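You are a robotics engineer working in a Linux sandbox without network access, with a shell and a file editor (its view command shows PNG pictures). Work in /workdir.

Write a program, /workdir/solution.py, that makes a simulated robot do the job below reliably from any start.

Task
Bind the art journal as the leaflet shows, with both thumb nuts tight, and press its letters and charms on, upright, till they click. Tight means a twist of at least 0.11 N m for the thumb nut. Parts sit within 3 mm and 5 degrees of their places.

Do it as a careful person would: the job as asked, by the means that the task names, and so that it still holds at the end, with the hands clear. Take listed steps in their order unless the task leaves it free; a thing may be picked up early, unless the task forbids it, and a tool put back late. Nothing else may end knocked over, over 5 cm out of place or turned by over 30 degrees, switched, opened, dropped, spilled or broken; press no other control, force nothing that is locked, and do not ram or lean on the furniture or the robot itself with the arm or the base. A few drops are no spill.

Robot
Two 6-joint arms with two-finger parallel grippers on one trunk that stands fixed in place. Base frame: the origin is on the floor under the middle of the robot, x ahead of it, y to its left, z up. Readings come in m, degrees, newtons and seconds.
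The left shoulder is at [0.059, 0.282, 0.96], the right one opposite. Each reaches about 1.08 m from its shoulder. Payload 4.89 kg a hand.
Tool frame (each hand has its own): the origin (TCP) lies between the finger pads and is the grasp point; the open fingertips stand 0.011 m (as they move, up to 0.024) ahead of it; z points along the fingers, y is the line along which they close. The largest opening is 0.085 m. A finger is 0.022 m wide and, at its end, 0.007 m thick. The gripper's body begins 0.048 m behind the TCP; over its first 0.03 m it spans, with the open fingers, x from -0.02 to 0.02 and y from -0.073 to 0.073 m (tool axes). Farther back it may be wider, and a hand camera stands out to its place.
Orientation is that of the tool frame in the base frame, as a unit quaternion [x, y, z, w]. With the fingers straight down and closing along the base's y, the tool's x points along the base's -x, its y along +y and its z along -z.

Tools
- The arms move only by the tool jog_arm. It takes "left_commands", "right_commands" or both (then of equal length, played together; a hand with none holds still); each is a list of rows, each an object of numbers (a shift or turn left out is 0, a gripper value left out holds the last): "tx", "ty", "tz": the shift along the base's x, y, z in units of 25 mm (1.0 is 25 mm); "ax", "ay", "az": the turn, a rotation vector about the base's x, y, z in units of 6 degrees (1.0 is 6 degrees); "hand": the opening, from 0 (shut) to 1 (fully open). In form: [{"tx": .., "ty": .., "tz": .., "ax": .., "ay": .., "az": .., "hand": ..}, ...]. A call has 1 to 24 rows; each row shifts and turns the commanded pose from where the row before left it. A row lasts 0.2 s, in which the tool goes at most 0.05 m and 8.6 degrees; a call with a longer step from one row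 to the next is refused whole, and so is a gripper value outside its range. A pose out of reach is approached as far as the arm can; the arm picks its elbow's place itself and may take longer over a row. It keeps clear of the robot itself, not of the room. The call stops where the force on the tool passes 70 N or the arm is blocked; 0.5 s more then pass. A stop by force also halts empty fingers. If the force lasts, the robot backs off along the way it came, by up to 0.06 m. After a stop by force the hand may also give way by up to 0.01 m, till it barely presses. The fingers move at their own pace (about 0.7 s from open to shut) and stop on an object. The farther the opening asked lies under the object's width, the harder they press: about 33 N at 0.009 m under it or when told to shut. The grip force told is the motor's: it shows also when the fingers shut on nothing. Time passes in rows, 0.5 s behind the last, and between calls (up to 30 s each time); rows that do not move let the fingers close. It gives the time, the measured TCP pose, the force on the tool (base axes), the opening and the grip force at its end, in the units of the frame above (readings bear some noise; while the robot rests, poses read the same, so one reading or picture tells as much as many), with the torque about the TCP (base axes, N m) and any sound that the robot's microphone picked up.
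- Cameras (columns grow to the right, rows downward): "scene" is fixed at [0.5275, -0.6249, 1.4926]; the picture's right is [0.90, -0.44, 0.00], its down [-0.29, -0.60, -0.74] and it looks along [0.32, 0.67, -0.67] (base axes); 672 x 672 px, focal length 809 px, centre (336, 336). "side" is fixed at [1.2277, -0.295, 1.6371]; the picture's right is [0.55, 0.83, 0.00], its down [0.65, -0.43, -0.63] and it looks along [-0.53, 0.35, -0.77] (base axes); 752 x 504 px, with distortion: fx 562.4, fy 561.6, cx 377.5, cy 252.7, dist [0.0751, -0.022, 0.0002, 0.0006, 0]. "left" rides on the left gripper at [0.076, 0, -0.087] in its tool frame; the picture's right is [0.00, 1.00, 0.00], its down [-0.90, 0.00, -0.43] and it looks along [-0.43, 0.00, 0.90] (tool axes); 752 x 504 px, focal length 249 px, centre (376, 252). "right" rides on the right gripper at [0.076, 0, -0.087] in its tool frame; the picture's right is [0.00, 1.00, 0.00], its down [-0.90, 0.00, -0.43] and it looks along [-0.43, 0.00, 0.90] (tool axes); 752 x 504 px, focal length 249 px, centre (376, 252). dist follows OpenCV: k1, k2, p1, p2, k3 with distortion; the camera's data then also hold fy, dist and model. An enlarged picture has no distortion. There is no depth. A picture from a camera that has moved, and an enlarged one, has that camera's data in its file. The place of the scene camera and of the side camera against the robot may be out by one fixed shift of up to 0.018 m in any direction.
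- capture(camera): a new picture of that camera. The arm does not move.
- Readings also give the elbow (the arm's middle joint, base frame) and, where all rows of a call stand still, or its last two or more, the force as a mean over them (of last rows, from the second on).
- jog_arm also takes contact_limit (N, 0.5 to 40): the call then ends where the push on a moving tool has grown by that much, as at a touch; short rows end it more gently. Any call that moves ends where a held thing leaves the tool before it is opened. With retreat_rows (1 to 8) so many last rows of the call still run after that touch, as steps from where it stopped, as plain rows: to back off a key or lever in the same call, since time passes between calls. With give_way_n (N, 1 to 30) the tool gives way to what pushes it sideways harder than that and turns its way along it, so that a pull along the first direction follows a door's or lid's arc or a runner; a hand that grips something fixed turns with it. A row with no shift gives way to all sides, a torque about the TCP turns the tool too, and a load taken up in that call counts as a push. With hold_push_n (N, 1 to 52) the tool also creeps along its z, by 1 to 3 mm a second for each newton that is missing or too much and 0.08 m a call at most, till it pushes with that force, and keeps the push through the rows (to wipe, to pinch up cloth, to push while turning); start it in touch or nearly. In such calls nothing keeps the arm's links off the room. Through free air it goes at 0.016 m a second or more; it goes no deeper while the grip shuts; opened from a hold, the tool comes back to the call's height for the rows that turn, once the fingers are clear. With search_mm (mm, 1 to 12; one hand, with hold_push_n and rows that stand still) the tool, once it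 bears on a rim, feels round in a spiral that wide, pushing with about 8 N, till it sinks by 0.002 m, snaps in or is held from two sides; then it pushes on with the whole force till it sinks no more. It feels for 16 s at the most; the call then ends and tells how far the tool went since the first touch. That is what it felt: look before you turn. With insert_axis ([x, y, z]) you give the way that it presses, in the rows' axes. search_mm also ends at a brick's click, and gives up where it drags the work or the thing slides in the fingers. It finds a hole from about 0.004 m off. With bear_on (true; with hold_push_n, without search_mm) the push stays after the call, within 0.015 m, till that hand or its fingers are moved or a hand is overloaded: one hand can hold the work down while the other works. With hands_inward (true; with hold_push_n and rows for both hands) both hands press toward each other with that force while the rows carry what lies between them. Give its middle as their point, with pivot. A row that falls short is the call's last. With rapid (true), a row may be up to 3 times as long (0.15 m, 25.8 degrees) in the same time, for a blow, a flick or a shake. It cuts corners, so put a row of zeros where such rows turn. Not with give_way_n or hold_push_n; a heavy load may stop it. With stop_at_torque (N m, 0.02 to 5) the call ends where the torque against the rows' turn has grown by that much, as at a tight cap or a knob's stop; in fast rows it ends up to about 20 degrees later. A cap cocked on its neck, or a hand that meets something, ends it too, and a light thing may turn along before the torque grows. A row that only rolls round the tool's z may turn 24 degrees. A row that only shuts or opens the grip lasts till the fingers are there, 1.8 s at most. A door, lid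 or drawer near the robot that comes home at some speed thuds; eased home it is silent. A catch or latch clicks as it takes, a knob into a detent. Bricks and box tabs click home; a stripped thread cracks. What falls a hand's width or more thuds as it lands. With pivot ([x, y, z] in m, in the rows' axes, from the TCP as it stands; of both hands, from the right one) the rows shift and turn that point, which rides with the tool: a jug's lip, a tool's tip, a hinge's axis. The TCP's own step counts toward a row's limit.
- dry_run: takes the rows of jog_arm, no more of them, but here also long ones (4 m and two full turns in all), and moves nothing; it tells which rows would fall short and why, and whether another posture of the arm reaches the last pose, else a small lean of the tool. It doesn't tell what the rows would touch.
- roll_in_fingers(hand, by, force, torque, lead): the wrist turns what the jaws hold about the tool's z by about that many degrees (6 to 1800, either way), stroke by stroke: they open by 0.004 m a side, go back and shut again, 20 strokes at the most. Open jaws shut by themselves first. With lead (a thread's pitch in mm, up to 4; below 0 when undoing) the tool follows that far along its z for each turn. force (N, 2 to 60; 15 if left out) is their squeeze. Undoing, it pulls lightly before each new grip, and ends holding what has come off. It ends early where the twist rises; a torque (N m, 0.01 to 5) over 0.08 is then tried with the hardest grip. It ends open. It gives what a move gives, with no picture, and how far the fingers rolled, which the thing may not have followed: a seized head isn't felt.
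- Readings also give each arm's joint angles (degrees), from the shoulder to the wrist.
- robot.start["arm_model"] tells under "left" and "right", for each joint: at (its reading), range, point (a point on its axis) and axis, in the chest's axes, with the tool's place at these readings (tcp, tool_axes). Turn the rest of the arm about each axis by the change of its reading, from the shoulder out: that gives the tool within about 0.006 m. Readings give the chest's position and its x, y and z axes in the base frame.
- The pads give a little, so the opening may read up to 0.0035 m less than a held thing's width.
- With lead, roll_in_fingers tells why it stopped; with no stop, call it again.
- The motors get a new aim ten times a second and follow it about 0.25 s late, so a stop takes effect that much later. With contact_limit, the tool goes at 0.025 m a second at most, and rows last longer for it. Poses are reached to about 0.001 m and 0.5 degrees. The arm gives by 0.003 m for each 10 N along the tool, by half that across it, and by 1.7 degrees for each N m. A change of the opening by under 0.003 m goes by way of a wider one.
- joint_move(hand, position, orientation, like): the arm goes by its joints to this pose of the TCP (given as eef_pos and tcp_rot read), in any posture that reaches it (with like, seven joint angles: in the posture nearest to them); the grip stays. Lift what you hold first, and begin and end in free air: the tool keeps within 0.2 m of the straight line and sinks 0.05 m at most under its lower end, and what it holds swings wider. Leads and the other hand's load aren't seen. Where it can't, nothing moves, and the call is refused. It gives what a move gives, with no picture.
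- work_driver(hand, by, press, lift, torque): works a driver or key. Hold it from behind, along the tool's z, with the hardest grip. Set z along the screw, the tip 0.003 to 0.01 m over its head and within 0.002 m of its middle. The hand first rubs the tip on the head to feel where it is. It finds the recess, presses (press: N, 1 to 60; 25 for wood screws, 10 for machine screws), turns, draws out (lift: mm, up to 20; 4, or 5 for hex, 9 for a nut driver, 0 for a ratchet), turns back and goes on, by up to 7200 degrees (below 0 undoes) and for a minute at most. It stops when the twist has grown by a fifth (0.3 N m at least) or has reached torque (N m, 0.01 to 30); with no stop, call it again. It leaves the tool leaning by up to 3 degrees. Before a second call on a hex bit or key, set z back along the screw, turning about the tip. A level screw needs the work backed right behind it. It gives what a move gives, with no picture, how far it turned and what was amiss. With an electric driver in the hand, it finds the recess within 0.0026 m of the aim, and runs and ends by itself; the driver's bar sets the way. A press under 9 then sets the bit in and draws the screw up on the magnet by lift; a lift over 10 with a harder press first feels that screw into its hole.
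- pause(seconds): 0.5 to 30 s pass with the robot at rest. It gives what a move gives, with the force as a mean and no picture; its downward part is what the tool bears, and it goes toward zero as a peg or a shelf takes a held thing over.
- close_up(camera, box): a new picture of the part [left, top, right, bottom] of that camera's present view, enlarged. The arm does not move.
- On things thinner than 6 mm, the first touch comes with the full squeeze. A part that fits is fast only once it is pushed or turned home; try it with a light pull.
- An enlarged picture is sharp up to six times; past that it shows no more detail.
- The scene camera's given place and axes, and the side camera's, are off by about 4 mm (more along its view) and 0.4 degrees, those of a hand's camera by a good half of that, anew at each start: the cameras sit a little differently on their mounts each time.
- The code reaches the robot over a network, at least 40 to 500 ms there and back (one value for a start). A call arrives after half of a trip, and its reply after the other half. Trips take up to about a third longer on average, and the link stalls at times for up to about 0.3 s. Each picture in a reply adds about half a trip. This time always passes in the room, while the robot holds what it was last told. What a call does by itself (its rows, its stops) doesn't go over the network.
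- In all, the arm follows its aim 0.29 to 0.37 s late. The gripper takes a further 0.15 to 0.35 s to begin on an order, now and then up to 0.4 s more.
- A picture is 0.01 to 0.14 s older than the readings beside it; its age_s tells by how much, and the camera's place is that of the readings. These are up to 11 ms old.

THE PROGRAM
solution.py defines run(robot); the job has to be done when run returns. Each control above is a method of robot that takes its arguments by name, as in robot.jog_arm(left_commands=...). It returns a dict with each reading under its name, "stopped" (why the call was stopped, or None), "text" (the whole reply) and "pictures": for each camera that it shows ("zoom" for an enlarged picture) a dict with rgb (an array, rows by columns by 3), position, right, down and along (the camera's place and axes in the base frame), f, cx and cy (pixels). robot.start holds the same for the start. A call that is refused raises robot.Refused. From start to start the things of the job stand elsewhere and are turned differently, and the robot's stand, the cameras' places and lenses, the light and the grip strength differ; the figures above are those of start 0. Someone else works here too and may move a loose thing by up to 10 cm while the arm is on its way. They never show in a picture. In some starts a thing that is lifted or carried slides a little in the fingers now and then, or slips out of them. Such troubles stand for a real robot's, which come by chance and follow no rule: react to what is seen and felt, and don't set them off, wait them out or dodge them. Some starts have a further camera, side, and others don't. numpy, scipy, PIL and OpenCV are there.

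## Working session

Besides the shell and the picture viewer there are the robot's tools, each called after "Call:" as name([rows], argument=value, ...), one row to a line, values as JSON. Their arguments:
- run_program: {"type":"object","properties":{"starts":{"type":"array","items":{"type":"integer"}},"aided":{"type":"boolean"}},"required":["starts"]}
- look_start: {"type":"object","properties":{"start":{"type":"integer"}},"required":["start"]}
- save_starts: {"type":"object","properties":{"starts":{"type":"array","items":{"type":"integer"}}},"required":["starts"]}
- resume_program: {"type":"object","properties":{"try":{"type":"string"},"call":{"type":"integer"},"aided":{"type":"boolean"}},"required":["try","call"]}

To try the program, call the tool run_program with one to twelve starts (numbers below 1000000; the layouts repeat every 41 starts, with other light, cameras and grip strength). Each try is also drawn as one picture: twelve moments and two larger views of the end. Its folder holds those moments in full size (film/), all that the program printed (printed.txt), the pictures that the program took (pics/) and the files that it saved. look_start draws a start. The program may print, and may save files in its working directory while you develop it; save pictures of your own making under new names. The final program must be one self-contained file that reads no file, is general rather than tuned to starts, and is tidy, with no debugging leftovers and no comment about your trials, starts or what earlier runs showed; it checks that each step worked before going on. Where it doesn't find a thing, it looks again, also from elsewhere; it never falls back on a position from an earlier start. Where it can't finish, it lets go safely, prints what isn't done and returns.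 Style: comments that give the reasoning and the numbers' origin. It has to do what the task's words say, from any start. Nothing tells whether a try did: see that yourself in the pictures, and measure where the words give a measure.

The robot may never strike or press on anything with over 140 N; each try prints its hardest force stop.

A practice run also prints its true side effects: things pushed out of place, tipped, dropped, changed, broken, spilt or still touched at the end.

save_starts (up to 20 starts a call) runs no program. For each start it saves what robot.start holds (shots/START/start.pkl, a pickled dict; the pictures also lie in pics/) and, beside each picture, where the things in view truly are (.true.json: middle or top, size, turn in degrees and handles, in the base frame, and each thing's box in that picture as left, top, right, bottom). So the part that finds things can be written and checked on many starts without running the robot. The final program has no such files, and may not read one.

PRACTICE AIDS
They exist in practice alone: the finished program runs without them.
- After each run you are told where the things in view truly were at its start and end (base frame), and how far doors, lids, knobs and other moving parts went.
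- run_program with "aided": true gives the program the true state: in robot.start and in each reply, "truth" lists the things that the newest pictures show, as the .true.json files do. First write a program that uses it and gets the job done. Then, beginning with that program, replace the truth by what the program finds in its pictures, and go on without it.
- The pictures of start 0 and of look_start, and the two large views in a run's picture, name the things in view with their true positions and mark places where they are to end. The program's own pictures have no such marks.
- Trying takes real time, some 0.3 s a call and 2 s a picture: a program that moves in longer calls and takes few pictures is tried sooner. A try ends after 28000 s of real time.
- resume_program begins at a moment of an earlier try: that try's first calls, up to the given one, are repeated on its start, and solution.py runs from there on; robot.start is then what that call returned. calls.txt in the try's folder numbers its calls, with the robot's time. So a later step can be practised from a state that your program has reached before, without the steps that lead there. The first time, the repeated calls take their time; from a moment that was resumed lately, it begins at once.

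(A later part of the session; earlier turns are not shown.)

```bash
cd /workdir && cat src/60_grasping.py src/65_handling.py
```

```text
# ======================================================================
# Choosing a grasp
# ======================================================================

PAD_HALF_WIDTH = 11 * MM
APPROACH = 0.045        # the straight way in to a grasp, along the fingers


class Grasp:
    """How an arm can take a part: the tool's pose, the opening on the way in
    and once shut, and the load as it will sit in the fingers. A direct grasp
    also serves to fit the part."""

    def __init__(self, arm, part, tool, opening, width, load, direct, cost):
        self.arm, self.part, self.tool, self.opening, self.width = arm, part, tool, opening, width
        self.load, self.direct, self.cost = load, direct, cost


def closing_lines(part):
    """The directions in which two sides of the part lie opposite."""
    axes = part.pose.R
    if not part.kind.round:
        return list(axes.T[int(part.kind.long):])
    tilted = part.pose.tilt > 12
    level = unit(np.cross(axes[:, 2], EZ if tilted else EX))
    return [turn(axes[:, 2], degrees) @ level for degrees in range(0, 180, 30 if tilted else 15)] + [axes[:, 2]]


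def hand_turnings(part, roomy):
    """Tool axes for gripping the part, each with the line that it closes on.
    The jaws follow a sloping line wholly, in part or not at all; to get at a
    part they may also slope by themselves, or take it across its corners."""
    for line in closing_lines(part):
        slope = math.degrees(math.asin(np.clip(line[2], -1, 1)))
        if abs(slope) > 60:
            continue
        ways = [(0, 0)] + [(share * slope, 0) for share in (0.5, 1) if 3 < abs(share * slope) < 40]
        if not part.kind.round and abs(slope) < 12:
            ways += [(more, 0) for more in (6, -6, 12, -12)] + [(0, 45)] * (not part.kind.long and not roomy)
        for (kept, across), sign in itertools.product(ways, (1, -1)):
            level = turn(EZ, across) @ unit(line * (1, 1, 0))
            y = sign * (level * math.cos(math.radians(kept)) + EZ * math.sin(math.radians(kept)))
            for lean in (0, 5, -5, 10, -10, 15, -15, 22, -22, 30, -30, 40, -40):
                if abs(lean) <= 15 or not roomy:
                    z = turn(y, lean) @ unit(y * y[2] - EZ)
                    yield np.c_[np.cross(y, z), y, z], sign * line


def between_pads(points):
    return points[np.abs(points[:, 0]) <= PAD_HALF_WIDTH]


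def as_gripped(part, tool, line):
    """The part, with its pose in the tool frame, once the jaws have shut on
    it. They centre it, and square it up unless it lies far askew."""
    pose = tool.inverse() @ part.pose
    if angle_between(line, tool.R[:, 1]) < 16:
        pose = Pose(pose.p, least_turn(line @ tool.R, EY) @ pose.R)
    across = between_pads(pose(part.kind.skin))[:, 1]
    return part.at(pose.shifted(-EY * (across.max() + across.min()) / 2))


def set_down_tilt(load, most_lean=40):
    """How far from level the load will be at best when it is set down."""
    lean = angle_between(load.pose.R[:, 2], -EZ)
    return max(0, (min(lean, 180 - lean) if load.kind.plain else lean) - most_lean)


def room_in_seat(bench, load, width, seat):
    """How well (m) the jaws, shut on the load, clear what is on the journal."""
    return clearance(hand_spheres(round(width / MM)), [seat @ load.pose.inverse()], bench.on_top)[0]


def serves(arm, bench, load, width, seats):
    """The seat, of those given, in which the arm can best put the load."""
    tools = [(seat @ load.pose.inverse(), seat) for seat in seats]
    opened = hand_spheres(min(85, round(width / MM) + 5))
    for tool, seat in sorted(tools, key=lambda pair: abs(lean_and_yaw(pair[0].R)[1])):
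        if (min(arm.slack(tool), arm.slack(tool.shifted(0.04 * EZ))) > 4 * MM
                and room_in_seat(bench, load, width, seat) > 1.8 * MM
                and clearance(opened, [tool], bench.ground() + bench.fixtures())[0] > 0.7 * MM):
            return seat
    return None


def mistrust(bench, tool):
    """The cost of a grasp for being like one that has failed, or like such a
    one with the hand turned half round."""
    likenesses = [tool.R[:, 1] @ failed.R[:, 1] for failed in bench.failed_grasps
                  if np.linalg.norm(tool.p - failed.p) < 8 * MM]
    return sum(50 if likeness > 0 else 25 for likeness in likenesses if abs(likeness) > 0.95)


def blocked(spheres, tool, solids):
    centres = tool(spheres[:, :3])
    return any((solid.distance(centres) - spheres[:, 3]).min() < 0.2 * MM for solid in solids)


def sink_jaws(part, axes, aside, gap, solids, headroom):
    """How deep the jaws can go round the part. Gives the tool's pose, the
    width gripped and the share of the part's sides that the pads reach, or None.
    The fingertips keep the headroom, if any, over the part's underside."""
    skin = between_pads((part.pose(part.kind.skin) - part.pose.p) @ axes - aside * EX)
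    if not len(skin):
        return None
    low, high = skin[:, 1].min(), skin[:, 1].max()
    sides = [skin[np.abs(skin[:, 1] - edge) < 1.2 * MM, 2] for edge in (low, high)]
    middle = part.pose.p + axes @ [aside, (low + high) / 2, 0]
    deepest = max(side.max() for side in sides) + MM
    if headroom is not None:
        up = part.pose.R[:, 2] @ axes
        corner = (middle - part.pose.p) @ part.pose.R[:, 2] - PAD_HALF_WIDTH * abs(up[0])
        deepest = min(deepest, (corner + part.kind.size[2] / 2 - headroom) / max(-up[2], 0.1))
    depths = np.arange(deepest, max(side.min() for side in sides) + MM, -0.5 * MM)[:30]
    bites = np.min([np.clip((depths[:, None] - side) / (1.5 * MM), 0, 1).mean(1) for side in sides], axis=0)
    width, opening = high - low, high - low + 2 * gap
    tools = [Pose(middle + axes[:, 2] * (depth - fingertip(width)), axes) for depth in depths[bites > 0.3]]
    spheres = hand_spheres(round(opening / MM))
    if not tools or blocked(spheres, tools[-1], solids):
        return None
    free = clearance(np.vstack([spheres, hand_spheres(round(width / MM))]), tools, solids) > 0.2 * MM
    tool = tools[free.argmax()]
    way_in = [tool.shifted(-back * axes[:, 2]) for back in np.linspace(3 * MM, APPROACH, 10)]
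    if not free.any() or clearance(spheres, way_in, solids).min() < 0.2 * MM:
        return None
    return tool, width, bites[free.argmax()]


def best_grasp(crew, bench, part, seats=(), without=(), roomy=False):
    """The grasp that costs least in awkwardness, or None. With seats for the
    part, direct grasps come first. Roomy asks for an easy grasp only."""
    kind = part.kind
    solids = sorted((solid for solid in bench.solids(part, *without) if solid.distance(part.pose.p) < 0.25),
                    key=lambda solid: solid.distance(part.pose.p))
    if kind in SHEETS:
        return sheet_grasp(crew, bench, part, solids)
    options = []
    for axes, line in hand_turnings(part, roomy):
        load = as_gripped(part, Pose(part.pose.p, axes), line)
        skew, lean_on_part = angle_between(line, axes[:, 1]), angle_between(load.pose.R[:, 2], -EZ)
        cost = 0.1 * abs(lean_and_yaw(axes)[1]) + 0.5 * angle_between(axes[:, 2], -EZ) + 0.8 * skew
        asides = (0, 18, -18, 36, -36, 60, -60) if kind.long else (0, 3, -3, 6, -6)
        rough = Pose(part.pose.p - 0.02 * axes[:, 2], axes)
        arms = [arm for arm in (crew.left, crew.right) if arm.slack(rough) > -0.05 * kind.long]
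        for arm, aside, gap in itertools.product(arms, asides, (5,) if roomy else (5, 2.5)):
            more = cost + 8 * (arm is crew.right) + abs(aside) * (0.4 if kind.long else 2) + 4 * (5 - gap)
            if seats and skew < 13 and lean_on_part < 33 and abs(aside) < 20:
                options.append((more + 0.6 * lean_on_part, True, arm, axes, line, aside * MM, gap * MM))
            options.append((more + 70 + set_down_tilt(load), False, arm, axes, line, aside * MM, gap * MM))
    best = None
    for cost, direct, arm, axes, line, aside, gap in sorted(options, key=lambda option: option[0]):
        if best and cost >= best.cost:
            break
        rough = Pose(part.pose.p + axes @ [aside, 0, -0.02], axes)
        if min(arm.slack(rough), arm.slack(rough.shifted(0.04 * EZ))) < 5 * MM:
            continue
        # Strips are let go above their seat; the rest are held till they sit.
        sunk = sink_jaws(part, axes, aside, gap, solids, 2 * MM if direct and not kind.long else None)
        if sunk is None:
            continue
        tool, width, bite = sunk
        load = as_gripped(part, tool, line)
        cost += 60 * max(0, 0.7 - bite) + mistrust(bench, tool)
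        if direct and (not best or cost < best.cost):
            seat = serves(arm, bench, load, width, seats)
            if seat is None:
                continue
            cost += 5 * max(0, 4 - room_in_seat(bench, load, width, seat) / MM)
        if not best or cost < best.cost:
            best = Grasp(arm, part, tool, width + 2 * gap, width, load, direct, cost)
            if roomy:
                break
    return best


def sheet_holds(kind):
    """Ways to hold a sheet, the best first: the tool's pose on it, the width
    gripped and the opening on the way in."""
    # By the near edge, a page together with its picture panel. The slant lets
    # the hand's body clear the table's edge while the sheet stands in the rack.
    panel = 0 if kind is COVER else 4 * MM
    width = kind.size[2] + panel
    for slant, y, opening in itertools.product((74, 90, 60, 105), (-24, 0, -34, 18), (22, 14)):
        axes = turn(EX, 90) @ hand_axes(0, slant)
        tip = np.array([kind.overlap - kind.size[0] / 2, y * MM, panel / 2])
        yield Pose(tip - axes[:, 2] * fingertip(width), axes), width, opening * MM
    # From above, by the panel or by the stud in the cover's middle.
    relief = kind.relief[-1]
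    width = 2 * relief.half[1]
    for lean, yaw, x in itertools.product((0, 10, 20, 30), (0, 180), (0, -35)):
        if kind is not COVER or (lean < 20 and x == 0):
            axes = turn(EY, -lean) @ hand_axes(yaw)
            tip = relief.pose([x * MM, 0, 0.6 * MM - relief.half[2] + PAD_HALF_WIDTH * math.sin(math.radians(lean))])
            yield Pose(tip - axes[:, 2] * fingertip(width), axes), width, min(width + 12 * MM, FULL_OPENING)


def sheet_grasp(crew, bench, sheet, solids):
    """The best hold on a sheet that is within reach here and over the posts."""
    grasps = []
    for rank, (hold, width, opening) in enumerate(sheet_holds(sheet.kind)):
        tool, load = sheet.pose @ hold, sheet.at(hold.inverse())
        way_in = [tool.shifted(-back * tool.R[:, 2]) for back in np.linspace(0, APPROACH, 10)]
        if clearance(hand_spheres(round(opening / MM)), way_in, solids).min() < 0.5 * MM:
            continue
        for arm in (crew.right, crew.left):
            if (min(map(arm.slack, way_in + [tool.shifted(0.06 * EZ)])) > 5 * MM
                    and serves(arm, bench, load, width, [bench.level(0, 0, POST_TIP)])):
                cost = rank + 10 * (arm is crew.left) + mistrust(bench, tool)
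                grasps.append(Grasp(arm, sheet, tool, opening, width, load, True, cost))
        if grasps and min(grasp.cost for grasp in grasps) <= rank:
            break
    return min(grasps, key=lambda grasp: grasp.cost, default=None)


def lying_on(bench, part):
    """The loose parts that would be lifted with this one."""
    lifts = [Pose(EZ * height * MM) for height in (3, 5, 8, 12, 16, 20)]
    return [other for other in bench.loose if other is not part and other.pose.p[2] > part.pose.p[2] - 8 * MM
            and clearance(part.spheres(), lifts, other.boxes()).min() < -1.2 * MM]
# ======================================================================
# Picking up, setting down and dragging
# ======================================================================

def confirm(arm, bench, part):
    """The part as it shows to the hand that is about to take it. The hand has
    to go by feel if it sees too little, as of a sheet's edge, and also where
    it has doubted before and other views have since borne the pose out."""
    if part.kind in SHEETS:
        return part
    solids = bench.solids(part)
    scans = showing([Scan(arm.look(part.surroundings()), solids)], part.pose(part.kind.probes))
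    if not scans:
        return part
    # One picture tells little of height and tilt, so those are kept.
    seen = measure(part.kind, part.pose, scans, solids, (3, 3, 0.01, 0.01, 0.01, 4), Pose(R=part.pose.R.T))
    if seen.support > 0.35 and seen.merit > 0.12 and np.linalg.norm(seen.pose.p - part.pose.p) < 4 * MM:
        return seen
    if any(np.linalg.norm(part.pose.p - point) < 2 * MM for point in bench.doubted):
        return part
    bench.doubted.append(part.pose.p)
    raise Mishap(f"the {part.kind.name} is not where it was seen", part.pose.p)


def pick_up(bench, grasp):
    arm, part, tool = grasp.arm, grasp.part, grasp.tool
    park(arm.other, bench)
    # The grasp counts as failed till it has worked.
    bench.failed_grasps.append(tool)
    travel(arm, bench, tool.shifted(-APPROACH * tool.R[:, 2]), grasp.opening, rest=2)
    seen = confirm(arm, bench, part)
    tool, part.pose = seen.pose @ part.pose.inverse() @ tool, seen.pose
    # Whatever comes of it, the part will not stay as it lay.
    bench.loose.remove(part)
    arm.move(tool.shifted(-0.025 * tool.R[:, 2]), tool, step=0.01, limit=5)
    if (tool.p - arm.pose.p) @ tool.R[:, 2] > 2 * MM:
        back_off(arm)
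        raise Mishap(f"the fingers do not get round the {part.kind.name}", part.pose.p)
    # The jaws centre the part; along them it stays where it lay.
    load = grasp.load.at(grasp.load.pose.shifted(arm.pose.local(tool.p) * (1, 0, 1)))
    arm.grip(0)
    if arm.opening < grasp.width - 3.5 * MM and not grasp.direct:
        # It lay askew and has swung round between the pads.
        side = load.pose.R[:, np.argmin(np.abs(part.kind.size - arm.opening))]
        load.pose = Pose(load.pose.p, least_turn(side, EY * np.sign(side[1])) @ load.pose.R)
    # The pads give by up to 3.5 mm, and a nut's knurls stand 2.5 mm proud.
    gripped = arm.opening > 1.5 * MM and (abs(arm.opening - grasp.width) < 3.5 * MM or not grasp.direct)
    arm.load = load if gripped else None
    # A sheet that stands has to rise above the others in the rack.
    lifts = (0.03, 0.14) if part.kind in SHEETS and abs(part.pose.R[2, 2]) < 0.7 else (0.025,)
    if not gripped or not arm.move(arm.pose.shifted(lifts[0] * EZ), step=0.01, limit=12):
        arm.release(grasp.opening)
        back_off(arm)
        raise Mishap(f"the {part.kind.name} did not come up with the jaws", part.pose.p)
    bench.failed_grasps.pop()
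    if lifts[1:]:
        arm.move(arm.pose.shifted((lifts[1] - lifts[0]) * EZ), step=0.025)


def back_off(arm, distance=APPROACH):
    arm.move(arm.pose.shifted(-distance * arm.pose.R[:, 2]), step=0.015)


def free_places(bench, kind, yaw):
    """Poses for the part to lie flat in, each with a cost that is lower for
    more room round it, nearer the robot and on the mat."""
    places = [(x, y, 0) for x in range(-70, 41, 10) for y in range(-130, 390, 10)]
    places += [(x, y, TABLE_TOP) for x in range(-70, 41, 10) for y in range(450, 491, 10)]
    places = np.array(places, float)
    outline = np.c_[kind.skin[::len(kind.skin) // 40, :2], np.full(len(kind.skin[::len(kind.skin) // 40]), 3 * MM)]
    points = bench.frame(places[:, None] * MM + outline @ turn(EZ, yaw).T)
    obstacles = [solid for solid in bench.solids() if solid.name not in ("table", "mat")]
    room = np.min([solid.distance(points).min(1) for solid in obstacles], axis=0) / MM
    spans = bench.place_of(points)
    fits = (room > 4) & (np.abs(spans[..., 0]).max(1) < MAT_SIZE[0] / 2 - 2) & (
        np.abs(spans[..., 1] - MAT_SIZE[1] / 2).min(1) > np.where(places[:, 2] < 0, 20, 5))
    costs = 2 * np.maximum(30 - room, 0) + 0.15 * np.abs(places[:, 0] + 30) + 15 * (places[:, 2] < 0)
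    return [(cost, bench.level(x, y, z + kind.size[2] / MM / 2, yaw)) for cost, (x, y, z) in zip(costs[fits], places[fits])]


def set_down(arm, bench):
    """Lays the load in a free place, as nearly flat as the hand can lean."""
    load, solids = arm.load, bench.solids()
    opening = min(arm.opening + 10 * MM, FULL_OPENING)
    spheres, options = arm.spheres(arm.opening, opening), []
    for yaw in range(0, 360, 45):
        places = sorted(free_places(bench, load.kind, yaw), key=lambda place: place[0])
        for flip, most_lean in itertools.product((0, 180) if load.kind.plain else (0,), (45, 35, 22, 10)):
            axes = bench.frame.R @ turn(EZ, yaw) @ turn(EX, flip) @ load.pose.R.T
            lean = angle_between(axes[:, 2], -EZ)
            tilt = max(0, lean - most_lean)
            axes = turn(np.cross(axes[:, 2] + 0.01 * axes[:, 0], -EZ), tilt) @ axes
            # Either the part or the fingers come down on the ground first.
            underside = -(load.spheres()[:, :3] @ axes[2]).min()
            lowest = (spheres[:, 3] - spheres[:, :3] @ axes[2]).max()
            cost = tilt + 0.3 * (lean - tilt) + 0.1 * abs(lean_and_yaw(axes)[1]) + 3 * (lowest - underside) / MM
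            for more, place in places[:150:3]:
                point = place.p - (axes @ load.pose.p) * (1, 1, 0) + EZ * (lowest - load.kind.size[2] / 2)
                options.append((cost + more + 30 * np.linalg.norm(point - arm.pose.p), Pose(point, axes), place))
    for _, tool, place in sorted(options, key=lambda option: option[0]):
        ways = [tool.shifted(EZ * up - tool.R[:, 2] * back) for up, back in ((0.004, 0), (0.02, 0), (0.004, 0.02), (0, APPROACH))]
        if min(map(arm.slack, ways)) > 6 * MM and clearance(spheres, ways, solids).min() > 3 * MM:
            break
    else:
        raise Trouble(f"there is no room to set the {load.kind.name} down")
    travel(arm, bench, tool.shifted(0.02 * EZ))
    arm.move(tool.shifted(-3 * MM * EZ), step=0.005, limit=3)
    arm.release(opening)
    back_off(arm)
    bench.loose.append(load.at(place))
    return place.p


def drag(crew, bench, part):
    """Draws a part that the jaws cannot get round to a place where they can,
    with the shut fingers pressing on it. Gives that place."""
    solids, body = bench.solids(part), part.spheres()
    touching = min(0, clearance(body, [Pose()], solids)[0]) - 0.7 * MM
    length = unit(part.pose.R[:, 0] * (1, 1, 0))
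    # It must not near the table's edge by more than is safe.
    brink = min(bench.place_of(part.pose.p)[0] - 1, TABLE_FRONT + 12)
    ways = [unit(way * (1, 1, 0)) for axes in (bench.frame.R, turn(EZ, part.pose.yaw))
            for way in (axes @ turn(EZ, degrees) @ EX for degrees in range(0, 360, 45))]
    for distance, way in itertools.product((0.02, 0.035, 0.06, 0.1, 0.15, 0.22, 0.3, 0.38), ways):
        moved = part.at(part.pose.shifted(distance * way))
        shifts = [Pose(way * along) for along in np.arange(2 * MM, distance + MM, 4 * MM)]
        if (bench.place_of(moved.pose.p)[0] < brink or clearance(body, shifts, solids).min() < touching
                or not best_grasp(crew, bench, moved, without=[part], roomy=True)):
            continue
        # Drawn by its leading end, a long part follows straight.
        middle = part.pose.p + length * (length @ way) * max(0, part.kind.size[0] / 2 - 0.02)
        downhill = part.pose.R[:, 2] * (1, 1, 0)
        middle = middle + unit(downhill) * min(6 * MM, 0.02 * np.linalg.norm(downhill))
        for lean, yaw, arm in itertools.product((0, 10, 20, 30), (0, 180), (crew.left, crew.right)):
            axes = turn(np.cross(EZ, unit(arm.shoulder - middle)), lean) @ hand_axes(part.pose.yaw + yaw)
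            tools = [Pose(middle + EZ * up - axes[:, 2] * fingertip(0), axes) for up in np.arange(0, 0.03, 0.5 * MM)]
            tool = tools[np.argmax(clearance(hand_spheres(0), tools, part.boxes()) > 0)]
            path = [tool.shifted(shift.p) for shift in [Pose()] + shifts]
            if min(map(arm.slack, path)) > 6 * MM and clearance(hand_spheres(0), path, solids).min() > 0:
                park(arm.other, bench)
                travel(arm, bench, tool.shifted(0.03 * EZ), opening=0, rest=2)
                seen = confirm(arm, bench, part)
                arm.move(tool.shifted(seen.pose.p - part.pose.p - 5 * MM * EZ), step=0.005, limit=4)
                arm.jog([{}] * 5, hold_push_n=6)
                # Slowly at first, so that the fingers follow as it slips off what it leans on.
                arm.jog(arm.rows_through([arm.pose.shifted(0.016 * way)], 0.0015), hold_push_n=6)
                arm.jog(arm.rows_through([arm.pose.shifted((distance - 0.012) * way)], 0.01), hold_push_n=6)
                arm.move(arm.pose.shifted(0.04 * EZ))
                part.pose = moved.pose
                return moved.pose.p
    return None


def look_round(crew, bench, point, radius=0.11):
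    take_stock(bench, views_round(crew, bench, point, radius))


def restage(crew, bench, grasp):
    """Moves a part to a free place, where it lies better."""
    pick_up(bench, grasp)
    look_round(crew, bench, set_down(grasp.arm, bench), 0.04 + grasp.part.kind.size.max() / 2.5)


def free_up(crew, bench, part):
    """Makes one move towards getting a grasp on a part that has none."""
    above = lying_on(bench, part)
    gaps = {other: clearance(part.spheres(), [Pose()], other.boxes())[0] for other in bench.loose
            if other is not part and other not in above and other.kind in SMALL_KINDS}
    near = sorted((other for other in gaps if gaps[other] < 0.025), key=gaps.get)[:3]
    in_the_way = above + [other for other in near if best_grasp(crew, bench, part, without=[other])]
    # First lift away what is in the way, else drag that or the part itself,
    # else make room for dragging.
    for movers, dragging in ((in_the_way, False), (above + [part] + in_the_way, True), (near, False), (near, True)):
        for other in movers:
            if dragging:
                point = drag(crew, bench, other)
                if point is not None:
                    return look_round(crew, bench, point)
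            elif other.kind in SMALL_KINDS and (other in above or not lying_on(bench, other)):
                grasp = best_grasp(crew, bench, other)
                if grasp:
                    return restage(crew, bench, grasp)
    # Perhaps it does not lie as it seemed to.
    bench.loose.remove(part)
    raise Mishap(f"there is no way to take hold of the {part.kind.name}", part.pose.p)


def move_aside(crew, bench, part):
    """Makes one move towards getting a part to a free place."""
    grasp = None if lying_on(bench, part) else best_grasp(crew, bench, part)
    if grasp:
        restage(crew, bench, grasp)
    else:
        free_up(crew, bench, part)


def clear_the_way(crew, bench):
    """Moves off what has fallen onto the journal and, before the first page,
    what the finished stack would shut in."""
    finished = Bench(bench.frame)
    finished.stack_top, finished.rack_unseen = POST_TIP, False
    finished.loose = [part for part in bench.loose if part.kind in SHEETS]
    over = bench.box((-75, 75), (-54, 54), (bench.stack_top, 200), "")

    def in_the_way(part):
        if over.distance(part.pose(part.kind.core)).min() < 0:
            return True
        return (not bench.fitted and clearance(part.spheres(), [Pose()], bench.jig())[0] < 0.025
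                and not best_grasp(crew, finished, part, roomy=True))

    for _ in range(8):
        part = next((part for part in bench.loose if part.kind in SMALL_KINDS and in_the_way(part)), None)
        if part is None:
            return
        move_aside(crew, bench, part)


def fetch(crew, bench, kind, seats):
    """Gets a part of the kind into a hand, held so that it can be put into
    one of the seats. Gives that hand's arm."""
    for _ in range(10):
        clear_the_way(crew, bench)
        look_for(crew, bench, kind)
        # The ones that lie flattest and were seen best are the likeliest to do.
        parts = sorted(bench.lying(kind), key=lambda part: part.pose.tilt - 30 * part.support)
        grasps = []
        for part in parts:
            if not lying_on(bench, part) and not any(grasp.direct and grasp.cost < 35 for grasp in grasps):
                grasps += filter(None, [best_grasp(crew, bench, part, seats)])
        if not grasps:
            free_up(crew, bench, parts[0])
            continue
        grasp = min(grasps, key=lambda grasp: grasp.cost)
        if not grasp.direct:
            restage(crew, bench, grasp)
            continue
        pick_up(bench, grasp)
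        return grasp.arm
    raise Trouble(f"the {kind.name} cannot be got into a hand the right way up")
```

```bash
cd /workdir && cat tools/build.py tools/spy.py tools/res.py tools/lv.py tools/fake.py tools/ed.py exp/full.py exp/r1.py; ls runs | tail -30; nproc; free -g
```

```text
import sys,glob
src=[open(f).read().rstrip('\n') for f in sorted(glob.glob('/workdir/src/*.py'))]
text='\n\n\n'.join(src)+'\n'
open('/workdir/sol.py','w').write(text)
if len(sys.argv)>1:
    text="import sys; sys.path.insert(0,'/workdir'); sys.path.insert(0,'/workdir/tools')\nfrom sol import *\nfrom dbg import *\n"+open(sys.argv[1]).read()
open('/workdir/solution.py','w').write(text)
"""dev wrapper: logs what the program does; saves views"""
import sol, dbg, time, pickle, traceback, cv2, numpy as np
from sol import *
from dbg import log
S=dict(crew=None,bench=None,views=[],truth=[],depth=0,t0=time.time())
def now(): return S['crew'].readings['time_s'] if S['crew'] else 0
def L(*a): log(f'{now():7.1f}'+' '*S['depth'],*a)
def place(p): return S['bench'].place_of(p).round(1) if S['bench'] else (np.array(p)*1000).round(1)
def terr(p):
    T=[t for t in S['truth'] if t['name'][:5]==p.kind.name[:5] or (p.kind in SHEETS and t['name'][:4]==p.kind.name[:4])]
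    if not T: return ''
    t=min(T,key=lambda t:np.linalg.norm(p.pose.p-t['centre'])); d=(p.pose.p-t['centre'])*1000
    return f" | err{d.round(1)} ty{t.get('yaw',0)+90:.0f} tt{t.get('tilt',0)}"
def pd(p): return f"{p.kind.name} {place(p.pose.p)} y{p.pose.yaw:.1f} t{p.pose.tilt:.1f} s{p.support:.2f} m{p.merit:.2f}"+terr(p)
def gd(g):
    if g is None: return 'NONE'
    l,y=lean_and_yaw(g.tool.R)
    return f"{g.arm.name[0]} {'D' if g.direct else 'restage'} c{g.cost:.0f} yaw{y:.0f} lean{np.degrees(np.linalg.norm(l)):.0f} o{g.opening*1000:.0f} in{(g.load.pose.p*1000).round(1)}"
def st(arm): return f"{arm.name[0]} p{place(arm.pose.p)} F{arm.reading('contact_force')} T{arm.reading('wrist_torque')} w{arm.opening*1000:.1f}/{arm.reading('gripper_force')}"
def wrap(name,before=None,after=None,owner=sol,nest=False):
    f=getattr(owner,name)
    def g(*a,**k):
        if before: before(*a,**k)
        S['depth']+=nest
        try: r=f(*a,**k)
        finally: S['depth']-=nest
        if after: after(r,*a,**k)
        return r
    setattr(owner,name,g)
def snap():
    b=S['bench']
    return None if b is None else dict(frame=b.frame,stack_top=b.stack_top,on_top=list(b.on_top),rack_unseen=b.rack_unseen,
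        loose=[(p.kind.name,p.pose,p.support,p.merit) for p in b.loose],fitted=[(p.kind.name,p.pose) for p in b.fitted],
        loads={a.name:(a.load.kind.name,a.load.pose) for a in (S['crew'].left,S['crew'].right) if a.load},
        mounts={a.name:a.mount for a in (S['crew'].left,S['crew'].right)},failed=list(b.failed_grasps))
def on_look(v,arm,*a):
    S['truth']=S.get('last',{}).get('truth',[]) or []
    v.n=len(S['views']); S['views'].append((v,now(),snap(),S['truth']))
def dump():
    out=[]
    for v,t,sn,tr in S['views']:
        if not hasattr(v,'jpg'): v.jpg=cv2.imencode('.jpg',v.rgb,[1,96,cv2.IMWRITE_JPEG_SAMPLING_FACTOR,cv2.IMWRITE_JPEG_SAMPLING_FACTOR_444])[1]
        out.append(dict(jpg=v.jpg,f=v.f,centre=v.centre,pose=v.pose,tool=v.tool,hands=v.hands,who=v.arm.name,t=t,snap=sn,truth=tr))
    pickle.dump(dict(views=out,end=snap()),open('V.pkl','wb'))
def install(robot):
    cu=robot.close_up
    def close_up(**k):
        S['last']=cu(**k); return S['last']
    class P:
        def __getattr__(s,n): return close_up if n=='close_up' else getattr(robot,n)
    wrap('__init__',after=lambda r,c,*a:S.update(crew=c),owner=Crew)
    def noted(r,c,reply):
        if reply.get('heard'): L('HEARD',reply['heard'])
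        s=reply.get('stopped')
        if s and 'changed by as much' not in s: L('STOP',s[:150])
    wrap('note',after=noted,owner=Crew)
    wrap('look',after=on_look,owner=Arm)
    wrap('find_bench',after=lambda r,c:S.update(bench=r[0]))
    wrap('survey',after=lambda b,c:L('bench',(b.frame.p*1000).round(1),round(b.frame.yaw,2),[p.kind.name[:3] for p in b.loose[:6]],[round(p.support,2) for p in b.loose[:6]]))
    def stock0(b,vs): S['before']={id(p):p for p in b.loose}; S['old']=[(p.kind,p.pose.p) for p in b.loose]; S['truth']=[t for v in vs for t in S['views'][v.n][3]]
    def stock1(r,b,vs):
        L('stock views',[v.n for v in vs],'missing',[k.name for k in SMALL_KINDS+SHEETS if b.missing(k)])
        for p in b.loose:
            if p.kind in SMALL_KINDS and not any(k is p.kind and np.linalg.norm(q-p.pose.p)<.001 for k,q in S['old']): L('   ',pd(p))
    wrap('take_stock',stock0,stock1)
    wrap('persist',before=lambda c,b,step,*d:L('=====',step.__name__,[getattr(x,'name',None) or (x if np.ndim(x) or isinstance(x,int) else '') for x in d],f'real {time.time()-S["t0"]:.0f}'),after=lambda *a:dump())
    wrap('__init__',after=lambda r,m,text,p:L('MISHAP',text,place(p),'view',len(S['views'])-1,st(S['crew'].left),st(S['crew'].right)),owner=Mishap)
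    wrap('pick_up',lambda b,g:L('pick',pd(g.part),'->',gd(g)),lambda r,b,g:L('picked',st(g.arm)),nest=True)
    wrap('confirm',after=lambda r,arm,b,p:L('confirm',len(S['views'])-1,pd(r)))
    wrap('set_down',lambda arm,b:L('set_down',arm.load.kind.name),lambda r,arm,b:L('set at',place(r),st(arm),'lean',round(angle_between(arm.pose.R[:,2],-EZ))),nest=True)
    wrap('drag',lambda c,b,p:L('drag',pd(p)),lambda r,c,b,p:L('dragged to',None if r is None else place(r)),nest=True)
    wrap('free_up',lambda c,b,p:L('free_up',pd(p)),nest=True)
    def ml0(arm,b,vs): S['was']=arm.load.pose
    def ml1(r,arm,b,vs):
        d=(arm.load.pose.p-S['was'].p)*1000; w=np.degrees(rotvec(arm.load.pose.R@S['was'].R.T))
        L('load',[v.n for v in vs],f'moved {r*1000:.1f}',d.round(1),w.round(1),pd(sol.held(arm)))
    wrap('measure_load',ml0,ml1)
    wrap('align',after=lambda r,arm,pose,about:L('aligned',place(sol.held(arm).pose(about)),'want',place(pose(about)),f'yaw {wrapped(sol.held(arm).pose.yaw-pose.yaw):.1f} tilt {sol.held(arm).pose.tilt:.1f}'))
    def moved(r,arm,*poses,**k):
        if k.get('limit') and not r: L('touch',st(arm),'short',((poses[-1].p-arm.pose.p)*1000).round(1))
    wrap('move',after=moved,owner=Arm)
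    def jogged(r,arm,rows,**k):
        if 'hold_push_n' in k: L('push',len(rows),r,st(arm),f'yaw {arm.unwound(arm.pose)[1]:.0f}')
    wrap('jog',after=jogged,owner=Arm)
    wrap('engage',after=lambda r,arm,*a,**k:L('engaged',place(sol.held(arm).pose.p)),nest=True)
    wrap('lower',after=lambda r,arm,*a:L('lowered',r,place(sol.held(arm).pose.p)))
    wrap('stroke_range',after=lambda r,*a:L('strokes',r))
    wrap('measure_cover',after=lambda r,*a:L('cover',pd(r)))
    def measured(r,kind,pose,scans,*a,**k):
        if kind in SHEETS and len(scans)==1 and not S['crew'].right.load: L('sheet',scans[0].view.n,pd(r))
    wrap('measure',after=measured)
    return P()
def spied(robot,job=None):
    try: (job or sol.run)(install(robot))
    except BaseException:
        L(traceback.format_exc()); print(traceback.format_exc()[-300:])
    finally: dump(); L('END real',round(time.time()-S['t0']),'cpu',round(time.process_time()))
"""rebuild crew and bench in a resumed run"""
import sol, spy, pickle, lv, numpy as np
from sol import *
def resumed(robot,run,n,start):
    st=pickle.load(open(f'/workdir/shots/{start%41}/start.pkl','rb'))
    if 'arm_model' not in robot.start: robot.start['arm_model']=st['arm_model']
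    crew=sol.Crew(robot); r=lv.Run(run); bench=r.bench(n); sn=r.snap(n)
    for a in (crew.left,crew.right):
        a.mount=sn['mounts'][a.name]
        if a.name in sn['loads']: k,p=sn['loads'][a.name]; a.load=Part(lv.KINDS[k],p)
    spy.S['bench']=bench
    return crew,bench
"""load a run's V.pkl; rebuild views and bench state"""
import sys,pickle,cv2,numpy as np
sys.path[:0]=['/workdir','/workdir/tools']
import sol
from sol import *
KINDS={k.name:k for k in SMALL_KINDS+SHEETS}
class Run:
    def __init__(s,name):
        s.d=pickle.load(open(f'/workdir/runs/{name}/V.pkl','rb')); s.V=s.d['views']
    def view(s,n):
        d=s.V[n]; v=View.__new__(View)
        v.rgb=cv2.imdecode(d['jpg'],1); v.f=d['f']; v.centre=d['centre']; v.pose=v.stated=d['pose']; v.tool=d['tool']; v.hands=d['hands']; v.arm=d['who']
        v.smooth=cv2.GaussianBlur(v.rgb,(0,0),0.7); v.n=n
        return v
    def snap(s,n): return s.d['end'] if n is None else s.V[n]['snap']
    def bench(s,n):
        sn=s.snap(n); b=Bench(sn['frame']); b.stack_top=sn['stack_top']; b.on_top=list(sn['on_top']); b.rack_unseen=sn['rack_unseen']
        b.loose=[Part(KINDS[k],p,a,m) for k,p,a,m in sn['loose']]; b.fitted=[Part(KINDS[k],p) for k,p in sn['fitted']]
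        return b
    def truth(s,n,name=''):
        fr=s.d['end']['frame']
        return [(t['name'],(fr.local(t['centre'])*1000).round(1).tolist(),t.get('yaw'),t.get('tilt')) for t in s.V[n]['truth'] if name in t['name']]
    def sheet(s,ns,path,cols=3,w=500):
        ims=[]
        for n in ns:
            im=s.view(n).rgb[...,::-1].copy(); im=cv2.resize(im,(w,int(w*im.shape[0]/im.shape[1])),interpolation=cv2.INTER_AREA)
            cv2.putText(im,str(n),(5,22),0,.8,(0,0,255),2); ims.append(im)
        while len(ims)%cols: ims.append(ims[0]*0)
        h=min(i.shape[0] for i in ims)
        cv2.imwrite(path,np.vstack([np.hstack([i[:h] for i in ims[k:k+cols]]) for k in range(0,len(ims),cols)]))
def pd(b,p): return f"{p.kind.name} {b.place_of(p.pose.p).round(1)} y{p.pose.yaw:.1f} t{p.pose.tilt:.1f} s{p.support:.2f} m{p.merit:.2f}"
import sys,time,os,pickle; sys.path[:0]=['/workdir','/workdir/tools']
from sol import *; from dbg import *; import truth, sol
class R:
    def __init__(s,st): s.start=st
def crew(s): return Crew(R(truth.start(s%41)))
KINDS={k.name:k for k in SMALL_KINDS+SHEETS}
def world(s):
    V=load(f'/workdir/runs/014_start{s}/V.pkl'); b=Bench(V['frame']); f=f'/tmp/w{s}.pkl'
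    if os.path.exists(f):
        b.rack_unseen=False; b.loose=[Part(KINDS[n],*r) for n,*r in pickle.load(open(f,'rb'))]
    else:
        read_rack(b,V['rack']); take_stock(b,V['survey'])
        pickle.dump([(p.kind.name,p.pose,p.support,p.merit) for p in b.loose],open(f,'wb'))
    return crew(s),b
def seats(b,k):
    if k.long: return [b.level(0,44,76,y) for y in (0,180)]
    if k is NUT: return [b.level(40,44,89.5,y) for y in range(0,360,30)]
    return [b.level(x,y,73) for kk,x,y in ORNAMENTS if kk is k][:1]
def desc(b,g):
    if g is None: return 'NONE'
    l,y=lean_and_yaw(g.tool.R)
    return f"{g.arm.name[0]} {'D' if g.direct else 'restage'} c{g.cost:.0f} yaw{y:.0f} lean{np.degrees(np.linalg.norm(l)):.0f} o{g.opening*1000:.0f} in{(g.load.pose.p*1000).round(1)}"
def pdesc(b,p): return f"{p.kind.name} {b.place_of(p.pose.p).round(1)} y{p.pose.yaw:.0f} t{p.pose.tilt:.0f} s{p.support:.2f} m{p.merit:.2f}"
def edit(p,*pairs):
    p='/workdir/'+p; s=open(p).read()
    for a,b in pairs:
        if isinstance(a,tuple):
            i=s.index(a[0]); j=s.index(a[1],i) if a[1] else len(s); s=s[:i]+b+s[j:]
        else:
            assert a in s,(p,a); s=s.replace(a,b)
    open(p,'w').write(s)
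import spy
def run(robot): spy.spied(robot)
import spy, res, sol
from spy import L, st, place
def job(robot):
    crew,bench=res.resumed(robot,'018_start8',72,8)
    cover=next(p for p in bench.fitted if p.kind is COVER); cover.pose=bench.level(0,0,68)
    bench.stack_top=70; bench.on_top=cover.boxes()[1:]+Part(BAR,bench.level(0,44,73.5)).boxes()
    for p in bench.loose:
        if p.pose.tilt<6: p.pose=Pose(p.pose.p,turn(EZ,p.pose.yaw))
    cover=sol.measure_cover(crew,bench)
    def text(): 
        t=crew.readings['text']; L('TEXT',[l[:260] for l in t.split('\n') if not l.startswith(('left','right','chest','time'))], [k for k in crew.readings if not k.startswith(('left','right','chest'))])
    for (kind,x,y),off in zip(ORNAMENTS,[(1.5,0),(0,-1.5),(-1.5,-1.5),(2,-2),(0,2.5),(-2,0)]):
        L('=====',kind.name,off)
        try:
            seat=cover.pose@Pose([x*MM,y*MM,(COVER.size[2]+kind.size[2])/2])
            arm=sol.fetch(crew,bench,kind,[seat])
            sol.travel(arm,bench,seat.shifted(10*MM*EZ)@arm.load.pose.inverse(),rest=2)
            sol.watch_load(arm,bench,False)
            sol.align(arm,seat.shifted(np.r_[off,7]*MM),np.zeros(3))
            n=len(crew.sounds)
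            arm.move(arm.pose.shifted(-8*MM*EZ),step=.003,limit=3)
            for k in range(2):
                if 'snap' in ''.join(crew.sounds[n:]): break
                arm.jog([{}]*2,hold_push_n=12,search_mm=4,insert_axis=[0,0,-1]); text()
                L('now',place(sol.held(arm).pose.p),'seat',place(seat.p))
            sol.watch_load(arm,bench,False)
            if 'snap' not in ''.join(crew.sounds[n:]):
                arm.move(arm.pose.shifted(.02*EZ)); sol.set_down(arm,bench); continue
            orn=arm.load.at(seat); arm.release(arm.opening+5*MM); bench.fitted.append(orn); bench.on_top+=orn.boxes(); sol.back_off(arm,.03)
        except Mishap: 
            if crew.left.load: sol.set_down(crew.left,bench)
    for post,off,opts in zip(POSTS,[(1.5,1),(0,0)],[dict(hold_push_n=2),dict(give_way_n=4)]):
        L('===== nut',post,opts,'real',time.time()-spy.S['t0'])
        seats=[bench.level(*post,POST_TIP+6,yaw) for yaw in range(0,360,30)]
        arm=sol.fetch(crew,bench,NUT,seats)
        seat=serves(arm,arm.load,arm.opening,seats,bench.solids())
        sol.travel(arm,bench,seat.shifted(6*MM*EZ)@arm.load.pose.inverse(),rest=2)
        was=arm.load; sol.watch_load(arm,bench,False); arm.load=was
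        sol.align(arm,seat.shifted(np.r_[off,3]*MM),np.zeros(3))
        arm.move(arm.pose.shifted(-8*MM*EZ),step=.003,limit=3); L('at',place(sol.held(arm).pose.p))
        arm.jog([{}]*2,hold_push_n=8,search_mm=3,insert_axis=[0,0,-1]); text(); L('at',place(sol.held(arm).pose.p))
        was=arm.load; sol.watch_load(arm,bench,False); arm.load=was
        axis=bench.at(*post,82)
        y0=arm.unwound(arm.pose)[1]
        arm.jog(swing(arm,axis,-90,8),hold_push_n=3)
        arm.move(arm.pose.shifted(2*MM*EZ),step=.001,limit=3); L('pull',st(arm))
        arm.move(arm.pose.shifted(-3*MM*EZ),step=.001,limit=2); L('back',st(arm))
        nut=arm.load.at(bench.level(*post,82)); arm.release(.027); bench.fitted.append(nut); bench.on_top+=nut.boxes()
        tip=bench.at(*post,81.5)
        lean,first,last=sol.stroke_range(arm,bench,tip)
        turned=90; stops=0
        arm.move(stroke_pose(tip,lean,arm.unwound(arm.pose)[1]),rest=1)
        while turned<3000 and stops<3:
            t0=crew.readings['time_s']
            yaw=arm.unwound(arm.pose)[1]
            goal=first if not stops or yaw<last+100 else yaw
            miss=np.round((stroke_pose(tip,lean,yaw).p-arm.pose.p)/MM)*MM/ROW_SHIFT
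            rows=[{'hand':.027/FULL_OPENING}]+[{'az':(goal-yaw)/15/6}]*(15 if goal!=yaw else 0)+[dict(zip(('tx','ty','tz'),miss.tolist())),{},{'hand':0}]
            arm.jog(rows,give_way_n=30); L('regrip',st(arm),'lean',np.degrees(arm.unwound(arm.pose)[0]).round(1),'yaw',round(arm.unwound(arm.pose)[1]))
            y0=arm.unwound(arm.pose)[1]
            slow=stops or turned+y0-last>2000
            span=last-y0 if not stops else -48
            cnt=math.ceil(abs(span)/(3 if stops else 10 if slow else 23))
            ran=arm.jog([{'az':span/cnt/6}]*cnt,stop_at_torque=.2,**(opts if not slow else dict(hold_push_n=2)))
            turned+=y0-arm.unwound(arm.pose)[1]
            L('stroke',ran,st(arm),'turned',round(turned),'by',round(y0-arm.unwound(arm.pose)[1]),'dt',round(crew.readings['time_s']-t0,1),'real',round(time.time()-spy.S['t0']))
            if not ran:
                stops+=1; r=robot.pause(seconds=1); crew.note(r); L('pause',st(arm))
        arm.grip(.027); arm.move(arm.pose.shifted(.04*EZ)); arm.look(nut.surroundings()); L(spy.S['last'].get('truth') and [t for t in spy.S['last']['truth'] if 'nut' in t['name']])
def run(robot): spy.spied(robot,job)
008_start4
009_start4
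010_start4
011_start4
012_start4
013_start0
013_start18
013_start21
013_start22
014_start0
014_start1
014_start10
014_start11
014_start2
014_start3
014_start4
014_start5
014_start6
014_start7
014_start8
014_start9
015_start4
016_start4
016_start45
017_start4
018_start19
018_start4
018_start7
018_start8
019_start8
2
               total        used        free      shared  buff/cache   available
Mem:               3           0           3           0           0           3
Swap:              0           0           0
```

View /workdir/start0/pics/000_scene.png

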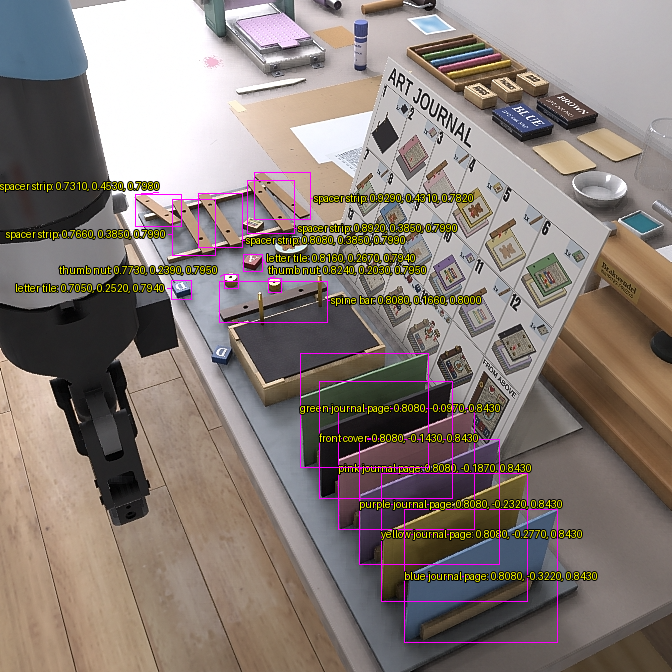

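```bash
cd /workdir && grep -n -i -E "slip|left the tool|MISHAP|thud" runs/01[5-9]*/log.txt runs/01[5-9]*/printed.txt 2>/dev/null | cut -c1-260 | head -30; ls runs/015_start4 runs/018_start8
```

```text
runs/015_start4/log.txt:3:hover t 36.7 p [636.6 -70.2 966.7] F [-0.4, 0.5, -0.1] T [-0.01, 0.0, 0.0] w 0.0 32.5 stopped in row 11 (right hand): the held thing left the tool; the commanded pose is now th {}
runs/018_start19/log.txt:94:  462.6  MISHAP the spacer strip is not where it was seen [-47.9  87.1   7.5] view 65 l p[-106.6   77.3   71.7] F[0.2, -0.5, -0.2] T[0.0, 0.02, -0.02] w26.5/0.1 r p[-378.5 -460.3  270.9] F[0.3, -0.9, 0.4] T[0.0, 0.0, 0.0] w14.0/0.1
runs/018_start4/log.txt:168:  682.1  MISHAP the letter A is not where it was seen [ 27.  -74.5   5. ] view 70 l p[ 27.2 -80.8  69.6] F[0.3, 0.3, 0.4] T[-0.01, 0.01, 0.0] w39.8/0.0 r p[-227.4 -510.4  270.3] F[0.1, 0.7, -0.3] T[0.02, 0.01, 0.0] w85.2/0.1
runs/018_start4/log.txt:171:  702.2  MISHAP the letter A is not where it was seen [ 26.8 -74.2   5.1] view 74 l p[ 28.1 -79.1  68.6] F[-0.1, -0.1, -0.5] T[0.02, -0.02, -0.01] w40.0/0.0 r p[-227.4 -510.5  270.3] F[-0.6, -0.1, -0.2] T[-0.01, 0.0, 0.02] w85.2/0.0
runs/018_start4/log.txt:174:  722.3  MISHAP the letter A is not where it was seen [ 26.6 -74.6   5.3] view 78 l p[ 27.9 -80.5  68.9] F[-0.6, 0.2, 0.4] T[0.01, 0.03, 0.0] w40.1/0.1 r p[-227.5 -510.6  270.2] F[0.3, 1.0, -0.2] T[-0.02, 0.01, 0.0] w85.2/0.1
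runs/018_start4/log.txt:177:  742.3  MISHAP the letter A is not where it was seen [ 26.8 -74.4   4.9] view 82 l p[ 27.9 -80.1  70.3] F[1.0, -0.8, 0.0] T[-0.01, 0.04, 0.0] w40.1/0.0 r p[-227.5 -510.5  270.3] F[-0.7, -0.3, -0.3] T[-0.02, -0.01, -0.02] w85.2/0.0
runs/018_start4/log.txt:180:  762.0  MISHAP the letter A is not where it was seen [ 26.9 -74.5   5.3] view 86 l p[ 27.6 -79.8  68.7] F[-0.2, 0.5, 0.5] T[-0.01, 0.0, -0.03] w39.8/0.0 r p[-227.5 -510.5  270.3] F[-0.2, -0.5, 0.0] T[-0.06, 0.01, 0.01] w85.2/0.1
runs/018_start4/log.txt:183:  782.1  MISHAP the letter A is not where it was seen [ 26.9 -74.3   5. ] view 90 l p[ 28.  -79.3  69.5] F[0.2, -0.6, 0.6] T[0.02, 0.01, -0.05] w39.6/0.0 r p[-227.5 -510.6  270.3] F[-0.4, 0.5, -0.5] T[-0.02, -0.03, 0.0] w85.2/0.1
runs/018_start4/log.txt:186:  802.4  MISHAP the letter A is not where it was seen [ 27.2 -74.2   4.4] view 94 l p[ 28.4 -80.8  69.1] F[0.3, -0.4, 0.0] T[0.01, 0.03, -0.01] w40.6/0.1 r p[-227.5 -510.6  270.3] F[0.0, 0.3, -0.4] T[-0.02, -0.02, 0.01] w85.2/0.0
runs/018_start4/log.txt:190:  822.5  MISHAP the letter A is not where it was seen [ 26.8 -74.5   5.6] view 98 l p[ 28.  -79.8  69.1] F[0.4, -0.4, -0.4] T[0.0, -0.01, 0.04] w39.9/0.1 r p[-227.5 -510.6  270.2] F[-0.8, -0.1, -0.4] T[-0.03, -0.03, 0.04] w85.2/0.1
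runs/018_start7/log.txt:111:  434.2  MISHAP the spacer strip is not where it was seen [ 85.5 326.7   6.8] view 58 l p[ 73.4 327.1  72. ] F[-0.5, 0.5, 0.9] T[0.0, 0.0, -0.01] w28.4/0.1 r p[-228.4 -409.7  269.6] F[0.0, 0.5, -0.1] T[0.01, 0.0, -0.02] w14.0/0.0
runs/018_start7/log.txt:143:  537.5  MISHAP the jaws did not shut on the thumb nut as they should [-33.1 215.4   6.3] view 71 l p[-32.6 211.   71.7] F[0.8, 0.1, -0.2] T[-0.01, 0.02, 0.01] w26.6/0.1 r p[-227.2 -409.7  268.7] F[-0.9, 0.7, 0.4] T[0.02, -0.01, 0.0
runs/018_start8/log.txt:29:  147.1  HEARD thud
runs/018_start8/log.txt:30:  147.1  STOP stopped in row 8 (left hand): the held thing left the tool; the commanded pose is now the measured one
runs/018_start8/log.txt:31:  147.1  MISHAP the spacer strip slipped out of the fingers [-13.1  91.6 102.1] view 26 l p[-13.2  91.5 124.7] F[-0.6, 0.1, 0.4] T[-0.06, -0.09, -0.01] w0.1/16.9 r p[-228.8 -509.   271.8] F[-1.2, 1.1, 0.4] T[-0.09, -0.05, -0.01] w14.
runs/018_start8/log.txt:239:  977.7  MISHAP the letter D does not go on [-50.5 -35.2  84.9] view 94 l p[-52.2 -30.4 105.7] F[-0.1, -0.4, -0.1] T[0.0, 0.0, -0.02] w21.9/22.0 r p[ -54.2 -206.5  149.6] F[0.2, 0.5, -0.1] T[-0.02, 0.0, 0.03] w84.8/0.0
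runs/018_start8/printed.txt:1:Trying again: the spacer strip slipped out of the fingers.
runs/015_start4:
V.pkl
calls.txt
film
film.png
log.txt
pics
printed.txt
solution.py

runs/018_start8:
V.pkl
calls.txt
film
film.png
log.txt
pics
printed.txt
solution.py
```

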